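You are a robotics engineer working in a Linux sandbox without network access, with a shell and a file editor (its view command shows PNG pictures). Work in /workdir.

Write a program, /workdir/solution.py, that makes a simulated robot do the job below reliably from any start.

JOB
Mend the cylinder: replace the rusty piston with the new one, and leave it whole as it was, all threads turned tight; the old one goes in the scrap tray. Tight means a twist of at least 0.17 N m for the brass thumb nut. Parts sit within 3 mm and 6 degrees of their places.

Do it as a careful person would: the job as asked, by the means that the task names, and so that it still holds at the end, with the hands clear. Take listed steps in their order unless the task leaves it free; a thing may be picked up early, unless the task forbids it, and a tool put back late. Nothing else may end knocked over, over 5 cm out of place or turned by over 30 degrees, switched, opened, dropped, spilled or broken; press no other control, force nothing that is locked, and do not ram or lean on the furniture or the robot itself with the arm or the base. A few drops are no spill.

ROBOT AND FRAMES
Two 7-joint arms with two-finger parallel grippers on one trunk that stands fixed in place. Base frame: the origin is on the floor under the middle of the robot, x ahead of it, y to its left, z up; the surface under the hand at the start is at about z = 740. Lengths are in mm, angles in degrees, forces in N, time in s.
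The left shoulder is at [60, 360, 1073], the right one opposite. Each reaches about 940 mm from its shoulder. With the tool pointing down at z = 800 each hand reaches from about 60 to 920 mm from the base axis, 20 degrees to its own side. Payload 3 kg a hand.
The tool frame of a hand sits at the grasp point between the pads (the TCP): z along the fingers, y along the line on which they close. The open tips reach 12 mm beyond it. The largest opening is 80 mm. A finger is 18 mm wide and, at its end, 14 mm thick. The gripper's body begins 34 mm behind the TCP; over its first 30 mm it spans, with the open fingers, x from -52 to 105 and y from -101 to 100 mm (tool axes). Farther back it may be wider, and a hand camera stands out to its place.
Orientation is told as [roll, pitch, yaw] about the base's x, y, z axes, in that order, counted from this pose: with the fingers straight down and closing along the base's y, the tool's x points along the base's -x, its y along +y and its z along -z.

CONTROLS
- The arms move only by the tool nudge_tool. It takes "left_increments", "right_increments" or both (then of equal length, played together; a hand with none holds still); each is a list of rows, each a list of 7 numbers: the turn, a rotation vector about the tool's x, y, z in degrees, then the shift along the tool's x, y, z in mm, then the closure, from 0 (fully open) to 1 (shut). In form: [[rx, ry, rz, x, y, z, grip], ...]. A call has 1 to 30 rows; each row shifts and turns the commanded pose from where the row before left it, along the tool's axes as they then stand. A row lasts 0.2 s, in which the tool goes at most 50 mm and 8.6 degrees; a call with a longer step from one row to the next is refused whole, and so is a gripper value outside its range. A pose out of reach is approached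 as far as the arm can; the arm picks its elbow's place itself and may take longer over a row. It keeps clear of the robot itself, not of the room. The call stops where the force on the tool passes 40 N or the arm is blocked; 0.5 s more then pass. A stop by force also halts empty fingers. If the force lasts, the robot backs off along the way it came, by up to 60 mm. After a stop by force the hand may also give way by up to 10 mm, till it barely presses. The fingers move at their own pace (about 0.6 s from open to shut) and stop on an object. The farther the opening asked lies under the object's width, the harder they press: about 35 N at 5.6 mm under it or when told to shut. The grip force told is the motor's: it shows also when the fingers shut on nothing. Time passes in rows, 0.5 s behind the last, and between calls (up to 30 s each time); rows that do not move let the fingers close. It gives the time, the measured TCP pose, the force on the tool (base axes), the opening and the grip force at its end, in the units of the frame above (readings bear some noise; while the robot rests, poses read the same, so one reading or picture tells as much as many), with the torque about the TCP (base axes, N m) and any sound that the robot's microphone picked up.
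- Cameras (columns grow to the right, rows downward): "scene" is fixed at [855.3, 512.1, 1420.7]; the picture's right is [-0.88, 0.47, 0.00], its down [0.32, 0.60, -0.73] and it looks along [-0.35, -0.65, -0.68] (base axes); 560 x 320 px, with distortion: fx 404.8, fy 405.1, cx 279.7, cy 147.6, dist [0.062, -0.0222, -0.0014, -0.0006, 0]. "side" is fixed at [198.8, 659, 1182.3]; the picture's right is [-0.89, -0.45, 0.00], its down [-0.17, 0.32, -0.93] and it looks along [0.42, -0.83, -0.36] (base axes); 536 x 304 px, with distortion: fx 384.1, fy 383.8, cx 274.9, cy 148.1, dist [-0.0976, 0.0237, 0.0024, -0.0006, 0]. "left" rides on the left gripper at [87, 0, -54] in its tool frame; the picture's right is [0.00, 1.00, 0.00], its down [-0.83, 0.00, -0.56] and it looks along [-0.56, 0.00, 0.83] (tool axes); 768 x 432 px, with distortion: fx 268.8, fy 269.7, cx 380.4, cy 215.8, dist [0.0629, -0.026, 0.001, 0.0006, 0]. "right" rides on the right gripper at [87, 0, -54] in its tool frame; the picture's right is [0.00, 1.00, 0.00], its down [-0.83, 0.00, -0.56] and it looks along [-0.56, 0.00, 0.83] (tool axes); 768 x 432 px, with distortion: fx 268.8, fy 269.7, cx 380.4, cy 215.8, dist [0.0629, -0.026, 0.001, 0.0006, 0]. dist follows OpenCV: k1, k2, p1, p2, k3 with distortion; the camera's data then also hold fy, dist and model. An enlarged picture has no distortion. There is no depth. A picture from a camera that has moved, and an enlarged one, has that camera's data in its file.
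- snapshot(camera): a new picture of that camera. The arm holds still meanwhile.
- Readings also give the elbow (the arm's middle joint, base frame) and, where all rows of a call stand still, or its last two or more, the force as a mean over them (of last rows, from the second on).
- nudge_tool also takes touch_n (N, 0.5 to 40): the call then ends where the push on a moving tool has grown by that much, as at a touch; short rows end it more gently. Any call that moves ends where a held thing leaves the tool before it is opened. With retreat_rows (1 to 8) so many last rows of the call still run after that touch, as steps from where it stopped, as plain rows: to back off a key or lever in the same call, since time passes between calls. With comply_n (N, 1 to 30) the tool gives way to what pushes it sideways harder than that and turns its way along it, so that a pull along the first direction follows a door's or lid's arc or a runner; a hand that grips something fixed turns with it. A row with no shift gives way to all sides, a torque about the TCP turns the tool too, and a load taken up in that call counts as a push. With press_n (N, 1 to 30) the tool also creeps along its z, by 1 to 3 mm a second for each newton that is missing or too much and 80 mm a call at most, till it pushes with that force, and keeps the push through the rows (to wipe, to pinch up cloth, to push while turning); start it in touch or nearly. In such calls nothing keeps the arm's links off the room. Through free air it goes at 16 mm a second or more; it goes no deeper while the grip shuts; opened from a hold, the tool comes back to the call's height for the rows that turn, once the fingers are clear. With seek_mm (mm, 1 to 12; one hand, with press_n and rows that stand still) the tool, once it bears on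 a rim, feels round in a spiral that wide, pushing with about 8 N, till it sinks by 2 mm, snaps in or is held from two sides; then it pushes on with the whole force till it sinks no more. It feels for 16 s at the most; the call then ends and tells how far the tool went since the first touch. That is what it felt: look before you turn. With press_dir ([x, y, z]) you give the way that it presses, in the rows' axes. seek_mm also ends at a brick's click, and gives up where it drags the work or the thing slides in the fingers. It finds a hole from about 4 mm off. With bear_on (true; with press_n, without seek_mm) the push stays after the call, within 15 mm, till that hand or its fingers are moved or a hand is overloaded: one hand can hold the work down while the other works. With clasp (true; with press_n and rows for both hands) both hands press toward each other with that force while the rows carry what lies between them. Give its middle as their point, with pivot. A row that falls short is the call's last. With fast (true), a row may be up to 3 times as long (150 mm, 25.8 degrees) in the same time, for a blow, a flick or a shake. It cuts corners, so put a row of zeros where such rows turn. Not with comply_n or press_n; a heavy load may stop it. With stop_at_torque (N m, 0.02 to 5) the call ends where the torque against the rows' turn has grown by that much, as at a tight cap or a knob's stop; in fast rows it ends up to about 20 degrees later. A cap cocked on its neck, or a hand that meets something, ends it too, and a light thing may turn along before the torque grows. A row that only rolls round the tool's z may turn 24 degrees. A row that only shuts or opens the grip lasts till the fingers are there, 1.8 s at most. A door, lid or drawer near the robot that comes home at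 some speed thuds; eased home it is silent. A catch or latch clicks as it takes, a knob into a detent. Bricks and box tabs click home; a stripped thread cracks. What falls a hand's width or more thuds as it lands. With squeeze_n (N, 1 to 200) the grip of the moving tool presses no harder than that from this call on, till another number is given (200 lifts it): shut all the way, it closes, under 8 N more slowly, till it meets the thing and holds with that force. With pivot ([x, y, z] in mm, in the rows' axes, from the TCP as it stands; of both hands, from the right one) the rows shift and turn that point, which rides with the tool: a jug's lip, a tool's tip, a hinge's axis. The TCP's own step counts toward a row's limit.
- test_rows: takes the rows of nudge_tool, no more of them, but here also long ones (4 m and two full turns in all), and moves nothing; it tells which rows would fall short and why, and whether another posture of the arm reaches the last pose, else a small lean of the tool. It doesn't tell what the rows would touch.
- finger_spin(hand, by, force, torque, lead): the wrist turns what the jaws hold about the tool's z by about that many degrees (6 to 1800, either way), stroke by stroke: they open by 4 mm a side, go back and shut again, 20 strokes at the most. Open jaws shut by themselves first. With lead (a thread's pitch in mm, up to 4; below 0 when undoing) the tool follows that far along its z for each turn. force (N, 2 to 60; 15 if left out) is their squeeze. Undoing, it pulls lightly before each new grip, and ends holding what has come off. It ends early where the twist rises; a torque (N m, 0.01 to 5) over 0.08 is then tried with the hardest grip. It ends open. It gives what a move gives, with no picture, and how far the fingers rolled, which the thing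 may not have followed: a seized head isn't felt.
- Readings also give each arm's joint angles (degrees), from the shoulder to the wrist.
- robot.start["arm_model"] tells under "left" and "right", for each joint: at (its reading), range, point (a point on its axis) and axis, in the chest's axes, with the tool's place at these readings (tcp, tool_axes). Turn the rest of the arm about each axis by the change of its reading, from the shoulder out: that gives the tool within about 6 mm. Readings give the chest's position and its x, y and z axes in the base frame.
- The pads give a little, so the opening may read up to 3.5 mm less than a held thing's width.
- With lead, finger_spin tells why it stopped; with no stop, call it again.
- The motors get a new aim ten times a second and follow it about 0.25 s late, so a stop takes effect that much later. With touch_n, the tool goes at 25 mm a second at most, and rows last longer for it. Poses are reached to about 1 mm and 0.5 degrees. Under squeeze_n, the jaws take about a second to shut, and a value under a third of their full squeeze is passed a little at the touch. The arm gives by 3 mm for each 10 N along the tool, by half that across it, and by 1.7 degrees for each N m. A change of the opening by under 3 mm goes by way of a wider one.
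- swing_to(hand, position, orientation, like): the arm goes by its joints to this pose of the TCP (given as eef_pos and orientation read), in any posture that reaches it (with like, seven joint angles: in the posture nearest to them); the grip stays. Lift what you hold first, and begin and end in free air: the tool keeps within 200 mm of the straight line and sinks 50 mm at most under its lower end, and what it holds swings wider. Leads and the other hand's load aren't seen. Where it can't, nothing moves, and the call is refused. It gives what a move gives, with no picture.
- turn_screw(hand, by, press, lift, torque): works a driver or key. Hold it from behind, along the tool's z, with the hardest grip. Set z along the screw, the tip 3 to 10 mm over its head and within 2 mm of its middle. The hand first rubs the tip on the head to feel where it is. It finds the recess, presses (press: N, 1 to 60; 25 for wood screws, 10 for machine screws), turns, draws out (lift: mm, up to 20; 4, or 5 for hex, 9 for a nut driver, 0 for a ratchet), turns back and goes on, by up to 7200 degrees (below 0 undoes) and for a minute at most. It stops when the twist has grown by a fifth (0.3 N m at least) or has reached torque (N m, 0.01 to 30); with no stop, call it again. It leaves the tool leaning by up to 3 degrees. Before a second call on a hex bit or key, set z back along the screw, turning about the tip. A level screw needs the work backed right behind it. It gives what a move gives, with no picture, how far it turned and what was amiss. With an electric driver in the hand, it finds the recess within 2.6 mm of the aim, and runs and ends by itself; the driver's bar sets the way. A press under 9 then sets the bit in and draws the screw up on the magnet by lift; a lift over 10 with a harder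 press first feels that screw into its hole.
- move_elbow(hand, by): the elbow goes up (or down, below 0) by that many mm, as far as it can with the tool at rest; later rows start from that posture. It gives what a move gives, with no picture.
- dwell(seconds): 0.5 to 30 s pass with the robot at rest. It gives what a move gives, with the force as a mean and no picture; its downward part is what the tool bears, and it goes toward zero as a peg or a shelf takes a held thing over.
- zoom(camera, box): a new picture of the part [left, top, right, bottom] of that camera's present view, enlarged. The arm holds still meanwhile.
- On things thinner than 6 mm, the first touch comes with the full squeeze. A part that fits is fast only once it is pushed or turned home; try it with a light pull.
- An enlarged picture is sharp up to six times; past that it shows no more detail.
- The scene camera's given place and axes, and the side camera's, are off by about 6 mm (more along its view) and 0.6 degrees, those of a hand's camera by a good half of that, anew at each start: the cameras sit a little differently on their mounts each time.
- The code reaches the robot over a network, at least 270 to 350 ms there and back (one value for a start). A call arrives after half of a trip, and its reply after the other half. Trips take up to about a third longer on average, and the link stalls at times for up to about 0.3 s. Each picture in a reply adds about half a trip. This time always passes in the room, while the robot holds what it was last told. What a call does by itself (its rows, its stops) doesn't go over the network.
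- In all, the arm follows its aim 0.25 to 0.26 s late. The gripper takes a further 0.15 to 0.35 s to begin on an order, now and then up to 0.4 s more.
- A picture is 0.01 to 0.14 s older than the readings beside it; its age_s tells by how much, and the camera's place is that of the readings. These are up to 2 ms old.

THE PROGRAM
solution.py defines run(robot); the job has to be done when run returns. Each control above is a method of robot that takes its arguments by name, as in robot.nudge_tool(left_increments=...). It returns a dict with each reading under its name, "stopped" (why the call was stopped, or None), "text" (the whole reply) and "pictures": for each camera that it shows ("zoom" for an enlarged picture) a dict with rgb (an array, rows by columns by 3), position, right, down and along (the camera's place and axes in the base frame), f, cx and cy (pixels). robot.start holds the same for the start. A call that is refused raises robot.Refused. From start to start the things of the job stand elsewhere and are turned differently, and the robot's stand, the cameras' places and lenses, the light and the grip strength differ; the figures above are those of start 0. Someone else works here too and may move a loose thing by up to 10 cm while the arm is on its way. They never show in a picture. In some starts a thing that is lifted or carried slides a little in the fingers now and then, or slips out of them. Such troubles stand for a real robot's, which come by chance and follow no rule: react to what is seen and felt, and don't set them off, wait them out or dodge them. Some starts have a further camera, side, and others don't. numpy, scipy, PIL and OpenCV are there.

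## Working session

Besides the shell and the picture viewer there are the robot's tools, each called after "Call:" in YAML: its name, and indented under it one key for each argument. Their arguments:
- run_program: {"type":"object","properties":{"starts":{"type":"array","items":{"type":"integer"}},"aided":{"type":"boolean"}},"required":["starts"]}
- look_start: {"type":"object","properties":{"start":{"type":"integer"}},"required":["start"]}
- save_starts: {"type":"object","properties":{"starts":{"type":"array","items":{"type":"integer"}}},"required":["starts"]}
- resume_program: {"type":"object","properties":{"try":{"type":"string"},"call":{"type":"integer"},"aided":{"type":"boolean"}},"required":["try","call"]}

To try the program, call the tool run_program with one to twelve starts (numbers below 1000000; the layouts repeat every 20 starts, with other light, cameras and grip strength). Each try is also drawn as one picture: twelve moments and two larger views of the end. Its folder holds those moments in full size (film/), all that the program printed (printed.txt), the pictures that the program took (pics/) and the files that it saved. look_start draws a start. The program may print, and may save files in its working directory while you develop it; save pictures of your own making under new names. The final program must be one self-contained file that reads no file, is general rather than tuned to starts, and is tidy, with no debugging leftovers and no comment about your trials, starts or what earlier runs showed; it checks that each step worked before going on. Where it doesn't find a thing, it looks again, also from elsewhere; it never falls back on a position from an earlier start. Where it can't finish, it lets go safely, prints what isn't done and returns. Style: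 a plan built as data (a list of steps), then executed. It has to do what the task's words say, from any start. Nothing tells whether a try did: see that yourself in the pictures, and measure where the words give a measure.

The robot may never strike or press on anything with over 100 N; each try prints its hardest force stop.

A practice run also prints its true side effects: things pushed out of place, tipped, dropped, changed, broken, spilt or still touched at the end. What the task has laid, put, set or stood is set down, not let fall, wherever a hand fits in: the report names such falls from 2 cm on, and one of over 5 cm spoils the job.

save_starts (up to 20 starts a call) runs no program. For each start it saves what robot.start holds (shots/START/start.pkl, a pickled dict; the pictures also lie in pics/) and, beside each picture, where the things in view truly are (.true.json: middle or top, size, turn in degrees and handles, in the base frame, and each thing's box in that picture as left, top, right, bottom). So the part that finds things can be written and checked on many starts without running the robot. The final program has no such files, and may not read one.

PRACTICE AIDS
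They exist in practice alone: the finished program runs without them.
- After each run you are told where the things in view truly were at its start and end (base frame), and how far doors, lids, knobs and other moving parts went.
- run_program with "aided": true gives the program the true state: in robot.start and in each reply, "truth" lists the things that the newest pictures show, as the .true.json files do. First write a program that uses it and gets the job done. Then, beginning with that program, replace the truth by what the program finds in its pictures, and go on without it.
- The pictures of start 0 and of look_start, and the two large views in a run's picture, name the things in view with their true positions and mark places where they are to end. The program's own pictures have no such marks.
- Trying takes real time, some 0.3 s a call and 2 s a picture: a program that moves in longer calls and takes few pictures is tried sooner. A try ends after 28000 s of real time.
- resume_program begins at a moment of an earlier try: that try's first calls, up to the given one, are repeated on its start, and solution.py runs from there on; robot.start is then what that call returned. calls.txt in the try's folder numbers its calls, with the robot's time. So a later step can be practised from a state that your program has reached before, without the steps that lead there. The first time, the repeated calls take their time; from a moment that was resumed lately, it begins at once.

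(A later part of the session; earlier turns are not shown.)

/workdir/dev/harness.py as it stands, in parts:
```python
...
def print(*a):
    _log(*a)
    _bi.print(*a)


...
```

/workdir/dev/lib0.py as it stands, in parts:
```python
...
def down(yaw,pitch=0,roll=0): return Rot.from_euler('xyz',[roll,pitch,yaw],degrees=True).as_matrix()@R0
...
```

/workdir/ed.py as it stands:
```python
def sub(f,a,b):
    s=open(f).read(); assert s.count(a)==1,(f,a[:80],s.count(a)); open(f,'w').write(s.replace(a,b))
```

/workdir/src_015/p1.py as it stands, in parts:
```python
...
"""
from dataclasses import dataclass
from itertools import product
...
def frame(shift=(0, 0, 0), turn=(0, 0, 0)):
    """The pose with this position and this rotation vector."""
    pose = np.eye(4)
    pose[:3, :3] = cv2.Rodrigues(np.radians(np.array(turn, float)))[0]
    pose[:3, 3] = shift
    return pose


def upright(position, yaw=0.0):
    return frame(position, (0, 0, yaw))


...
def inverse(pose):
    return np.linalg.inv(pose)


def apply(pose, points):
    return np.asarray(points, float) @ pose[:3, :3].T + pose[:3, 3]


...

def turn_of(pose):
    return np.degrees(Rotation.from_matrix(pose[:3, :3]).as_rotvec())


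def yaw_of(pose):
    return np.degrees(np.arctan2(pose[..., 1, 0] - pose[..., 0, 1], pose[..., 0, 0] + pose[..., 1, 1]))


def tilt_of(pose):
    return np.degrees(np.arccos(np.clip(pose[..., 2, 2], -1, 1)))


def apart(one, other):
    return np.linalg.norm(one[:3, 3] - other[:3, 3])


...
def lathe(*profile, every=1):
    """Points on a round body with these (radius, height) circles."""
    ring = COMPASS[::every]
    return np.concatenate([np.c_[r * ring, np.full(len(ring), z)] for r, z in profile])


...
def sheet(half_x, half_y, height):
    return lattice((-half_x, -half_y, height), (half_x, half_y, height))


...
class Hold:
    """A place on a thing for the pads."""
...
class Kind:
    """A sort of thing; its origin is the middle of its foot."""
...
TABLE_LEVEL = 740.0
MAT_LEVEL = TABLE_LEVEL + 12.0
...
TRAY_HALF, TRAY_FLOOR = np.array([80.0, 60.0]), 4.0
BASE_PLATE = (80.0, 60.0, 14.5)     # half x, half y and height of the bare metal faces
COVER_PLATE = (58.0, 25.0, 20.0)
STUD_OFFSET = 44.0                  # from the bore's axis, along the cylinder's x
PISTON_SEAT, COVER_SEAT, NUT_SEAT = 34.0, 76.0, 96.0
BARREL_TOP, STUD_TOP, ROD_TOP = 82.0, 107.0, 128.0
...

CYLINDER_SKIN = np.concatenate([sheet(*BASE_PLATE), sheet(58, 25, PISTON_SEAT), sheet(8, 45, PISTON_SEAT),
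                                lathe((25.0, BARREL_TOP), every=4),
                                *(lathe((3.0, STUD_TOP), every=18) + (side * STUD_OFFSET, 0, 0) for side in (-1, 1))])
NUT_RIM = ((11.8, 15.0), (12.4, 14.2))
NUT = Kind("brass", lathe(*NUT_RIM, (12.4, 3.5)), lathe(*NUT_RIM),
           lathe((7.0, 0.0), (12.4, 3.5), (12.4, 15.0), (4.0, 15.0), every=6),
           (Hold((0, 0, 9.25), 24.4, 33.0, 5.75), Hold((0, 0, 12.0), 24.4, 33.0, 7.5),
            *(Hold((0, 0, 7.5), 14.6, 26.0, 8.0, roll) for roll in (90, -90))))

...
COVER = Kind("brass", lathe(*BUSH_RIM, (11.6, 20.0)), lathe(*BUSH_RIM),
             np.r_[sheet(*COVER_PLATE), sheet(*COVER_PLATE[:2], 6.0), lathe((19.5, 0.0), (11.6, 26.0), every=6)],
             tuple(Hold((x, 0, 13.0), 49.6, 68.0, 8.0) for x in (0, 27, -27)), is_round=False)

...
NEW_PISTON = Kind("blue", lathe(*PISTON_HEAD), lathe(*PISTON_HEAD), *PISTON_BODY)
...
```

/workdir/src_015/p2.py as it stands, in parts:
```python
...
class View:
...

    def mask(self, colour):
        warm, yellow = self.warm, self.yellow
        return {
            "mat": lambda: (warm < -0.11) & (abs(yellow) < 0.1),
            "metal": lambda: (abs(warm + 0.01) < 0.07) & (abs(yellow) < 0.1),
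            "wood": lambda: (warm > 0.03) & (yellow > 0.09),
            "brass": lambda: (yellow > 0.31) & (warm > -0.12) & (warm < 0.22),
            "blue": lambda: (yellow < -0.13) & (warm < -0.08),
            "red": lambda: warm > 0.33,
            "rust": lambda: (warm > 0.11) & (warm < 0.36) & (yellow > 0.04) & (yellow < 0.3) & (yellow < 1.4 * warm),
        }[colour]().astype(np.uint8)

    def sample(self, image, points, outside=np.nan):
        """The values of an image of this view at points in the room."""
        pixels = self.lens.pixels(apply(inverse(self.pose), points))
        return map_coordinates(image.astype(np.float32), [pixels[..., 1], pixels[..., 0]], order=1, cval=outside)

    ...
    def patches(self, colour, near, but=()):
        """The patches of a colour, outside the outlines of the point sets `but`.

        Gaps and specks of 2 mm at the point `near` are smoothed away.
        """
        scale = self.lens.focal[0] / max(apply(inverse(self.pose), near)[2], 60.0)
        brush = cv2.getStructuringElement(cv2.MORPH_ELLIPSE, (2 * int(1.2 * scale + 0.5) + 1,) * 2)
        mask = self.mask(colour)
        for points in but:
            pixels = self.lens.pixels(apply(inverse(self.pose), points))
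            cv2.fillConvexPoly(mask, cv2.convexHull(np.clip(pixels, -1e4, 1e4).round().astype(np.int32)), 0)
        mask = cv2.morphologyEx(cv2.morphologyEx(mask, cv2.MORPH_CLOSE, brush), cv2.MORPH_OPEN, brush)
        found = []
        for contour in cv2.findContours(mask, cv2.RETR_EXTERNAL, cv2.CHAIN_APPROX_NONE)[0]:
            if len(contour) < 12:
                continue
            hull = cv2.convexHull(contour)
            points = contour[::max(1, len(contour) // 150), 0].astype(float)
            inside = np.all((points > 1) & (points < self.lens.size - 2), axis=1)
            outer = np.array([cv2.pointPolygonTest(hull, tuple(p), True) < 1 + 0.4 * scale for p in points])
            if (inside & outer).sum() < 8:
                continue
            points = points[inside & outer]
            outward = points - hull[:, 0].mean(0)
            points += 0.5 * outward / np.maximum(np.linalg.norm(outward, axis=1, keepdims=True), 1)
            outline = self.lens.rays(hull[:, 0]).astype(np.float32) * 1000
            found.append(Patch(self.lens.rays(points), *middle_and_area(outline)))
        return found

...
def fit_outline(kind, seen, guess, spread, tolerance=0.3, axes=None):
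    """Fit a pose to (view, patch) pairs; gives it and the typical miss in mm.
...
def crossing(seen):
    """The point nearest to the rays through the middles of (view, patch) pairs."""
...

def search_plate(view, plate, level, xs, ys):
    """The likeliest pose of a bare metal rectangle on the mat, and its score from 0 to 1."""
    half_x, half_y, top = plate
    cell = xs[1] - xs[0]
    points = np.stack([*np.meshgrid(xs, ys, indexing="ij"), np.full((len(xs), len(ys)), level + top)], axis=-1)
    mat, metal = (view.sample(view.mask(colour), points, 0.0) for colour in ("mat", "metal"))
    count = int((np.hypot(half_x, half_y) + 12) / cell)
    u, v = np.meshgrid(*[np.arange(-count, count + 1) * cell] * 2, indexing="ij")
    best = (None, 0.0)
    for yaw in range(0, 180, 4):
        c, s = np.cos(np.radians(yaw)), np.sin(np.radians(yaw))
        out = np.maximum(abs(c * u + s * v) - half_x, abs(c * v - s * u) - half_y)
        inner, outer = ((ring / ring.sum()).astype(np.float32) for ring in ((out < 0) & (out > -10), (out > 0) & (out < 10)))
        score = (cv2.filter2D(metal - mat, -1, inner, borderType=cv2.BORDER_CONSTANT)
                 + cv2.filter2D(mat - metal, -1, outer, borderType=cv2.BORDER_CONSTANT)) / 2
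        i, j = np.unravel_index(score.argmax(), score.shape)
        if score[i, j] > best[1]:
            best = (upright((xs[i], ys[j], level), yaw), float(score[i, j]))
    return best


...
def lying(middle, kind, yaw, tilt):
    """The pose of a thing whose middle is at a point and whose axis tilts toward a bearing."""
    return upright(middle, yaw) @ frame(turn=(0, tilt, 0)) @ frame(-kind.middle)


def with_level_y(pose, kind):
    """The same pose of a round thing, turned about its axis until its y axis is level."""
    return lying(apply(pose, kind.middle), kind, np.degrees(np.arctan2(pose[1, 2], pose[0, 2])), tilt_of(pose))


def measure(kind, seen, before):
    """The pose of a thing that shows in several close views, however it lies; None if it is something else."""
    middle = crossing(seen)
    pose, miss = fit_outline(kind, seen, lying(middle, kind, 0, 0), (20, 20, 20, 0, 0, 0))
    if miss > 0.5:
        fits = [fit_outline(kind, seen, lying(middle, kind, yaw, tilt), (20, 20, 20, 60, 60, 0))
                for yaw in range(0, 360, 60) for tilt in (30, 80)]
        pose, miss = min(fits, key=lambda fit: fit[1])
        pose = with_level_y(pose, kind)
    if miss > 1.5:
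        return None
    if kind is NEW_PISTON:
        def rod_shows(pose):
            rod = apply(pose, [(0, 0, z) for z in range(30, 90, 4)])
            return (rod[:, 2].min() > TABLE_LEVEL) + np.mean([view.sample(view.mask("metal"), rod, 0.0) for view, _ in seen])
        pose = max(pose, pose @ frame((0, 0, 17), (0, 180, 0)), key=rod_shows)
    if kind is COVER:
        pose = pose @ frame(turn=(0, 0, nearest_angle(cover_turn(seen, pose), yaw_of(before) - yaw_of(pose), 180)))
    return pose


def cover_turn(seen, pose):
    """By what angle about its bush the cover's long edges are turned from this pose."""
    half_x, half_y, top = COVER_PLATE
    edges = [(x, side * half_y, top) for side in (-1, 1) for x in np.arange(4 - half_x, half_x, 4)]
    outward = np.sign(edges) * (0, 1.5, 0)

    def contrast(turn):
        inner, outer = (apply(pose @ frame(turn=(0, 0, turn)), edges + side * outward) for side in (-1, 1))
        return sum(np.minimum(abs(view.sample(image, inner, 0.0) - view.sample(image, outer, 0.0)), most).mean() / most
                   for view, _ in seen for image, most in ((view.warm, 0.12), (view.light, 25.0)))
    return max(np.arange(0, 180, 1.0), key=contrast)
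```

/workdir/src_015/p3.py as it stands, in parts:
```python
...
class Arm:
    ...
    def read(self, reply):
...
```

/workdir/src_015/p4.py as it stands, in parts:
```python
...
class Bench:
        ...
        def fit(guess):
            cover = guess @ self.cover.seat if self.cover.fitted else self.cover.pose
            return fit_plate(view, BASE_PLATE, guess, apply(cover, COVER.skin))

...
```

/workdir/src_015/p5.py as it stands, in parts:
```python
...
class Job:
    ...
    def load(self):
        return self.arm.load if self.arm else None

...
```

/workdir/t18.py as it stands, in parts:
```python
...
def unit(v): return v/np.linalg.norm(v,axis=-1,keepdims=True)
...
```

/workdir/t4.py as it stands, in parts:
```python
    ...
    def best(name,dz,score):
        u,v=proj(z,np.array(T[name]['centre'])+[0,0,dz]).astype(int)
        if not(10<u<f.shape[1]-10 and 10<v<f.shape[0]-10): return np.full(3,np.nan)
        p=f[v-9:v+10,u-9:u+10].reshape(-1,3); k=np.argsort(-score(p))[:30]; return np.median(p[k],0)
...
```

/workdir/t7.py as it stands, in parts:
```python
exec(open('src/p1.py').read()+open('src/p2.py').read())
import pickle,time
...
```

View /workdir/my/t.png

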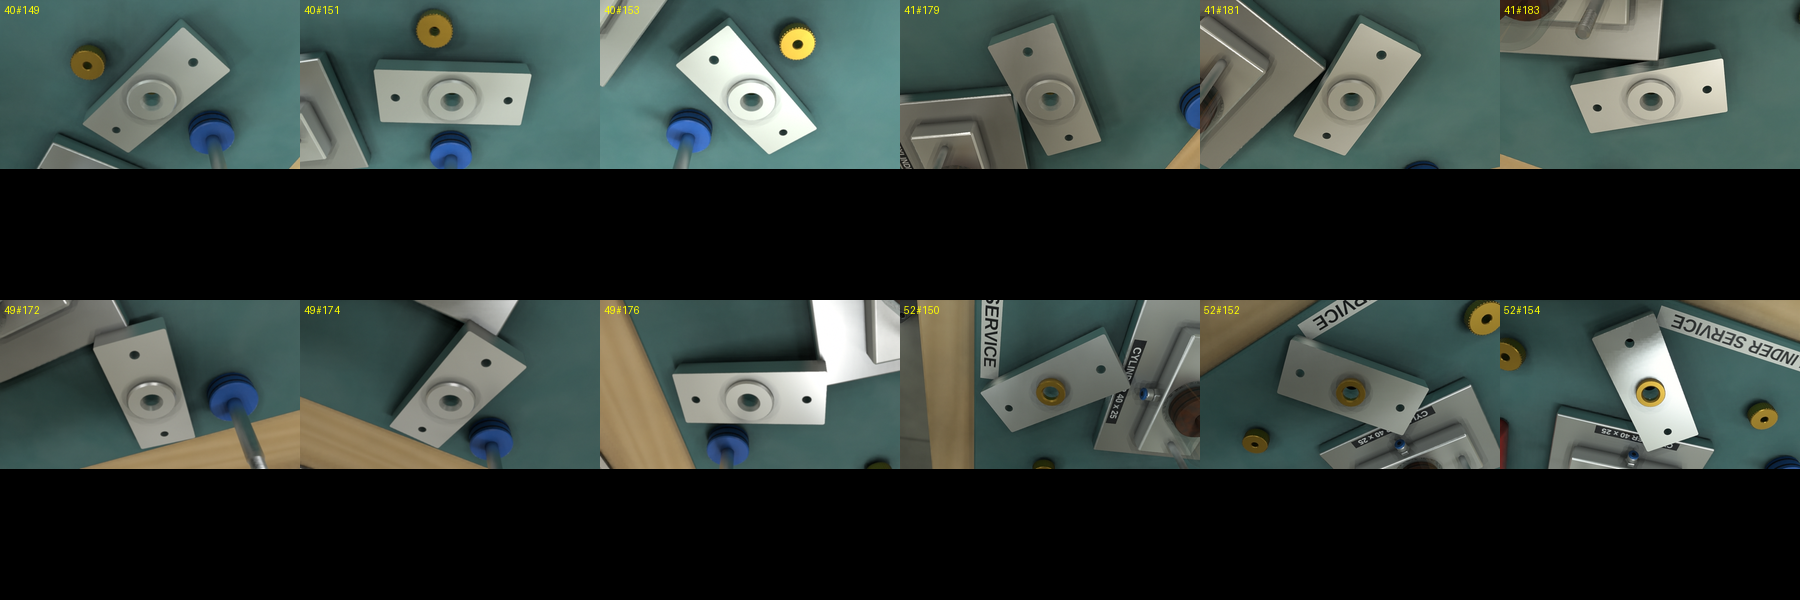

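```bash
cd /workdir && python3 - <<'E'
from ed import sub
f='src/p1.py'
sub(f,'from dataclasses import dataclass','from dataclasses import dataclass, replace')
sub(f,'''def turn_of(pose):''','''def unit(vectors):
    return vectors / np.linalg.norm(vectors, axis=-1, keepdims=True)


def turn_of(pose):''')
sub(f,'''def tilt_of(pose):''','''def heading_of(pose):
    """The bearing of the x axis; unlike the yaw it also makes sense upside down."""
    return np.degrees(np.arctan2(pose[1, 0], pose[0, 0]))


def tilt_of(pose):''')
sub(f,'''def apart(one, other):''','''def flipped(pose, about):
    """The pose turned over, about a line along its x that lies this far up its z."""
    return pose @ frame((0, 0, 2 * about), (180, 0, 0))


def apart(one, other):''')
sub(f,'''BASE_PLATE = (80.0, 60.0, 14.5)     # half x, half y and height of the bare metal faces
COVER_PLATE = (58.0, 25.0, 20.0)
''','''BASE_PLATE = (80.0, 60.0, 14.5)     # half x, half y and height of the edges of the bare metal faces
COVER_PLATE = (58.0, 25.0, 20.0)
BASE_TOP = 16.0
''')
sub(f,'''CYLINDER_SKIN = np.concatenate([sheet(*BASE_PLATE), sheet(58, 25, PISTON_SEAT), sheet(8, 45, PISTON_SEAT),
                                lathe((25.0, BARREL_TOP), every=4),''','''CYLINDER_SKIN = np.concatenate([sheet(*BASE_PLATE[:2], BASE_TOP), sheet(58, 25, PISTON_SEAT), sheet(8, 45, PISTON_SEAT),
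                                lathe((25.0, BARREL_TOP), (12.0, BARREL_TOP), every=4),''')
sub(f,'''NUT = Kind("brass", lathe(*NUT_RIM, (12.4, 3.5)), lathe(*NUT_RIM),
           lathe((7.0, 0.0), (12.4, 3.5), (12.4, 15.0), (4.0, 15.0), every=6),
           (Hold((0, 0, 9.25), 24.4, 33.0, 5.75), Hold((0, 0, 12.0), 24.4, 33.0, 7.5),
''','''NUT = Kind("brass", lathe(*NUT_RIM, (12.4, 4.0), (7.5, 0.0)), lathe(*NUT_RIM),
           lathe((7.5, 0.0), (12.4, 3.5), (12.4, 15.0), (4.0, 15.0), every=6),
           (Hold((0, 0, 9.25), 24.4, 33.0, 5.75), *(Hold((0, 0, z), 24.4, 33.0, 7.5) for z in (12.0, 7.0)),
''')
sub(f,'''             tuple(Hold((x, 0, 13.0), 49.6, 68.0, 8.0) for x in (0, 27, -27)), is_round=False)''',
'''             (*(Hold((x, 0, 13.0), 49.6, 68.0, 8.0) for x in (0, 27, -27)),
              *(Hold((x, 0, 13.0), 13.6, 32.0, 5.0, roll) for x in (34, -34) for roll in (90, -90))), is_round=False)''')

f='src/p2.py'
sub(f,'''    def mask(self, colour):
        warm, yellow = self.warm, self.yellow
        return {''','''    def mask(self, colour, but=()):
        """Where a colour shows, outside the outlines of the point sets `but`."""
        warm, yellow = self.warm, self.yellow
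        mask = {''')
sub(f,'''"brass": lambda: (yellow > 0.31) & (warm > -0.12) & (warm < 0.22),''',
'''"brass": lambda: (yellow > np.where((self.light > 200) & (warm < 0.04), 0.17, 0.31)) & (abs(warm - 0.05) < 0.17),''')
sub(f,'''        }[colour]().astype(np.uint8)
''','''        }[colour]().astype(np.uint8)
        for points in but:
            pixels = self.lens.pixels(apply(inverse(self.pose), points))
            cv2.fillConvexPoly(mask, cv2.convexHull(np.clip(pixels, -1e4, 1e4).round().astype(np.int32)), 0)
        return mask
''')
sub(f,'''        """The patches of a colour, outside the outlines of the point sets `but`.

        Gaps and specks of 2 mm at the point `near` are smoothed away.
        """
''','''        """The patches of a colour; gaps and specks of 2 mm at the point `near` are smoothed away."""
''')
sub(f,'''        mask = self.mask(colour)
        for points in but:
            pixels = self.lens.pixels(apply(inverse(self.pose), points))
            cv2.fillConvexPoly(mask, cv2.convexHull(np.clip(pixels, -1e4, 1e4).round().astype(np.int32)), 0)
        mask = cv2.morphologyEx(cv2.morphologyEx(mask, cv2.MORPH_CLOSE, brush), cv2.MORPH_OPEN, brush)
''','''        mask = cv2.morphologyEx(cv2.morphologyEx(self.mask(colour, but), cv2.MORPH_CLOSE, brush), cv2.MORPH_OPEN, brush)
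''')
sub(f,'''def search_plate(view, plate, level, xs, ys):
    """The likeliest pose of a bare metal rectangle on the mat, and its score from 0 to 1."""
    half_x, half_y, top = plate
    cell = xs[1] - xs[0]
    points = np.stack([*np.meshgrid(xs, ys, indexing="ij"), np.full((len(xs), len(ys)), level + top)], axis=-1)
    mat, metal = (view.sample(view.mask(colour), points, 0.0) for colour in ("mat", "metal"))
''','''def search_plate(view, plate, xs, ys, but=()):
    """The likeliest pose of a bare metal rectangle on the mat, from a grid of places; None if there is none."""
    half_x, half_y, top = plate
    cell = xs[1] - xs[0]
    points = np.stack(np.meshgrid(xs, ys, [MAT_LEVEL + top], indexing="ij"), axis=-1)[:, :, 0]
    mat, metal = (view.sample(view.mask(colour, but), points, 0.0) for colour in ("mat", "metal"))
''')
sub(f,'''    best = (None, 0.0)
    for yaw''','''    best = (None, 0.5)
    for yaw''')
sub(f,'''            best = (upright((xs[i], ys[j], level), yaw), float(score[i, j]))
    return best
''','''            best = (upright((xs[i], ys[j], MAT_LEVEL), yaw), score[i, j])
    return best[0]
''')
s=open(f).read(); a=s.index('def measure('); b=s.index('def cover_turn(')
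s=s[:a]+'''def measure(kind, seen):
    """The pose of a thing that shows in several close views, however it lies; None if it is something else."""
    middle, whole = crossing(seen), replace(kind, core=kind.hull)
    pose, miss = fit_outline(whole, seen, lying(middle, kind, 0, 0), (20, 20, 20, 0, 0, 0))
    if miss > 0.5:
        pose, miss = min((fit_outline(whole, seen, lying(middle, kind, yaw, tilt), (20, 20, 20, 60, 60, 0))
                          for yaw in range(0, 360, 60) for tilt in (30, 80)), key=lambda fit: fit[1])
    if miss > 1.5:
        return None
    views = [view for view, _ in seen]
    if kind is NEW_PISTON:
        pose = max(pose, flipped(pose, kind.middle[2]), key=lambda pose: rod_shows(views, pose))
    if kind is NUT:
        pose = max(pose, flipped(pose, kind.holds[0].centre[2]), key=lambda pose: bore_shows(views, pose))
    return pose @ frame(turn=(0, 0, cover_turn(views, pose))) if kind is COVER else with_level_y(pose, kind)


def rod_shows(views, pose):
    """How well the views bear out a piston's rod at this pose."""
    rod = apply(pose, [(0, 0, z) for z in range(30, 90, 4)])
    return (rod[:, 2].min() > TABLE_LEVEL) + np.mean([view.sample(view.mask("metal"), rod, 0.0) for view in views])


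def bore_shows(views, pose):
    """How much darker than the face round it a nut's bore is at this pose, at the end that each view has."""
    def contrast(view):
        end = NUT_RIM[0][1] * (apply(inverse(pose), view.pose[:3, 3])[2] > 0)
        bore, face = (view.sample(view.light, apply(pose, lathe((radius, end))), 0.0).mean() for radius in (2.2, 5.2))
        return (face - bore) / (face + bore + 1)
    return sum(map(contrast, views))


'''+s[b:]
s=s.replace('def cover_turn(seen, pose):','def cover_turn(views, pose):').replace('for view, _ in seen for image, most in','for view in views for image, most in')
open(f,'w').write(s)
E
cat > t21.py <<'E'
from t17 import *
import time
def st(run):
    return pickle.load(open(glob.glob(f'runs/{run}*/state_5.pkl')[0],'rb'))[2]['bench']['cylinder']
for run,c,tr in (('014_start40',153,0),('014_start41',183,0),('014_start49',176,0),('014_start52',154,0)):
    cyl=st(run); but=[apply(cyl,CYLINDER_SKIN)]
    vs=views(run,c,11)
    t=[x for x in vs[-1].truth if x['name']=='cylinder cover'][0]; print(run,t['centre'],t['yaw'],t['tilt'])
    for v in vs:
        span=np.arange(-230,230,2.0); t0=time.time()
        p=search_plate(v,COVER_PLATE,t['centre'][0]+40+span,t['centre'][1]-50+span,but)
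        print('  ',v.rgb.shape,v.pose[:3,3].round(),None if p is None else (p[:2,3]-t['centre'][:2],round(yaw_of(p))),f'{time.time()-t0:.1f}')
E
python3 t21.py
```

```text
014_start40 [534.0, 204.0, 765.0] 70.0 180
   (432, 768, 3) [ 335.  241. 1062.] (array([2., 0.]), 68) 0.6
   (432, 768, 3) [ 335.   -1. 1152.] (array([2., 2.]), 68) 0.6
   (432, 768, 3) [ 331.  264. 1132.] (array([2., 0.]), 68) 0.6
   (432, 768, 3) [ 331. -256. 1135.] (array([2., 4.]), 68) 0.6
   (432, 768, 3) [ 474.  116. 1083.] (array([0., 0.]), 68) 0.6
   (432, 768, 3) [ 472. -136. 1083.] (array([2., 4.]), 68) 0.6
   (432, 768, 3) [ 213.    1. 1154.] (array([4., 2.]), 68) 0.6
   (432, 768, 3) [ 348.  156. 1065.] (array([2., 0.]), 68) 0.6
   (435, 768, 3) [483. 330. 962.] (array([ 0., -2.]), 68) 0.6
   (435, 768, 3) [406. 248. 961.] (array([2., 0.]), 68) 0.6
   (435, 768, 3) [420. 133. 964.] (array([2., 2.]), 68) 0.7
014_start41 [713.0, 117.0, 765.0] -49.0 180
   (432, 768, 3) [ 501.  222. 1071.] (array([ 2., -2.]), 132) 0.6
   (432, 768, 3) [ 327.   -1. 1161.] (array([4., 0.]), 132) 0.6
   (432, 768, 3) [ 329.  262. 1139.] (array([ 2., -2.]), 132) 0.6
   (432, 768, 3) [ 326. -258. 1136.] None 0.7
   (432, 768, 3) [ 470.  119. 1089.] (array([2., 0.]), 132) 0.6
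   (432, 768, 3) [ 468. -138. 1091.] (array([4., 2.]), 132) 0.6
   (432, 768, 3) [ 210.   -2. 1160.] None 0.7
   (432, 768, 3) [ 477.  121. 1070.] (array([2., 0.]), 132) 0.6
   (435, 768, 3) [666. 249. 971.] (array([ 2., -2.]), 132) 0.6
   (435, 768, 3) [582. 165. 969.] (array([2., 0.]), 132) 0.6
   (435, 768, 3) [591.  50. 969.] (array([2., 2.]), 132) 0.6
014_start49 [571.0, -57.0, 767.0] -4.0 172
   (432, 768, 3) [ 325. -141. 1068.] (array([2., 2.]), 172) 0.6
   (432, 768, 3) [ 330.   -2. 1157.] (array([ 2., -2.]), 0) 0.6
   (432, 768, 3) [ 329.  258. 1137.] (array([ 0., -4.]), 0) 0.6
   (432, 768, 3) [ 329. -262. 1135.] (array([4., 2.]), 172) 0.6
   (432, 768, 3) [ 469.  117. 1085.] (array([-2., -2.]), 0) 0.6
   (432, 768, 3) [ 471. -143. 1085.] (array([0., 2.]), 172) 0.6
   (432, 768, 3) [ 207.   -3. 1154.] (array([ 0., -2.]), 0) 0.6
   (432, 768, 3) [ 276. -246. 1068.] None 0.6
   (435, 768, 3) [441. -13. 966.] (array([ 0., -2.]), 0) 0.6
   (435, 768, 3) [ 453. -130.  966.] (array([4., 2.]), 172) 0.6
   (435, 768, 3) [ 551. -193.  967.] (array([0., 4.]), 172) 0.6
014_start52 [569.0, 68.0, 769.0] -139.0 8
   (435, 768, 3) [516. 306. 961.] None 0.7
   (435, 768, 3) [441. 221. 961.] None 0.6
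   (435, 768, 3) [454. 111. 961.] None 0.6
   (432, 768, 3) [ 490.  161. 1061.] None 0.6
   (435, 768, 3) [674. 163. 955.] None 0.6
   (435, 768, 3) [674. 162. 959.] None 0.6
   (432, 768, 3) [ 502.  366. 1063.] (array([ 2., -4.]), 40) 0.6
   (432, 768, 3) [ 434.  105. 1060.] (array([0., 0.]), 40) 0.6
   (435, 768, 3) [541. 187. 959.] (array([ 0., -2.]), 40) 0.6
   (435, 768, 3) [459. 124. 961.] (array([ 0., -2.]), 40) 0.6
   (435, 768, 3) [455.  22. 961.] (array([0., 0.]), 40) 0.6
```

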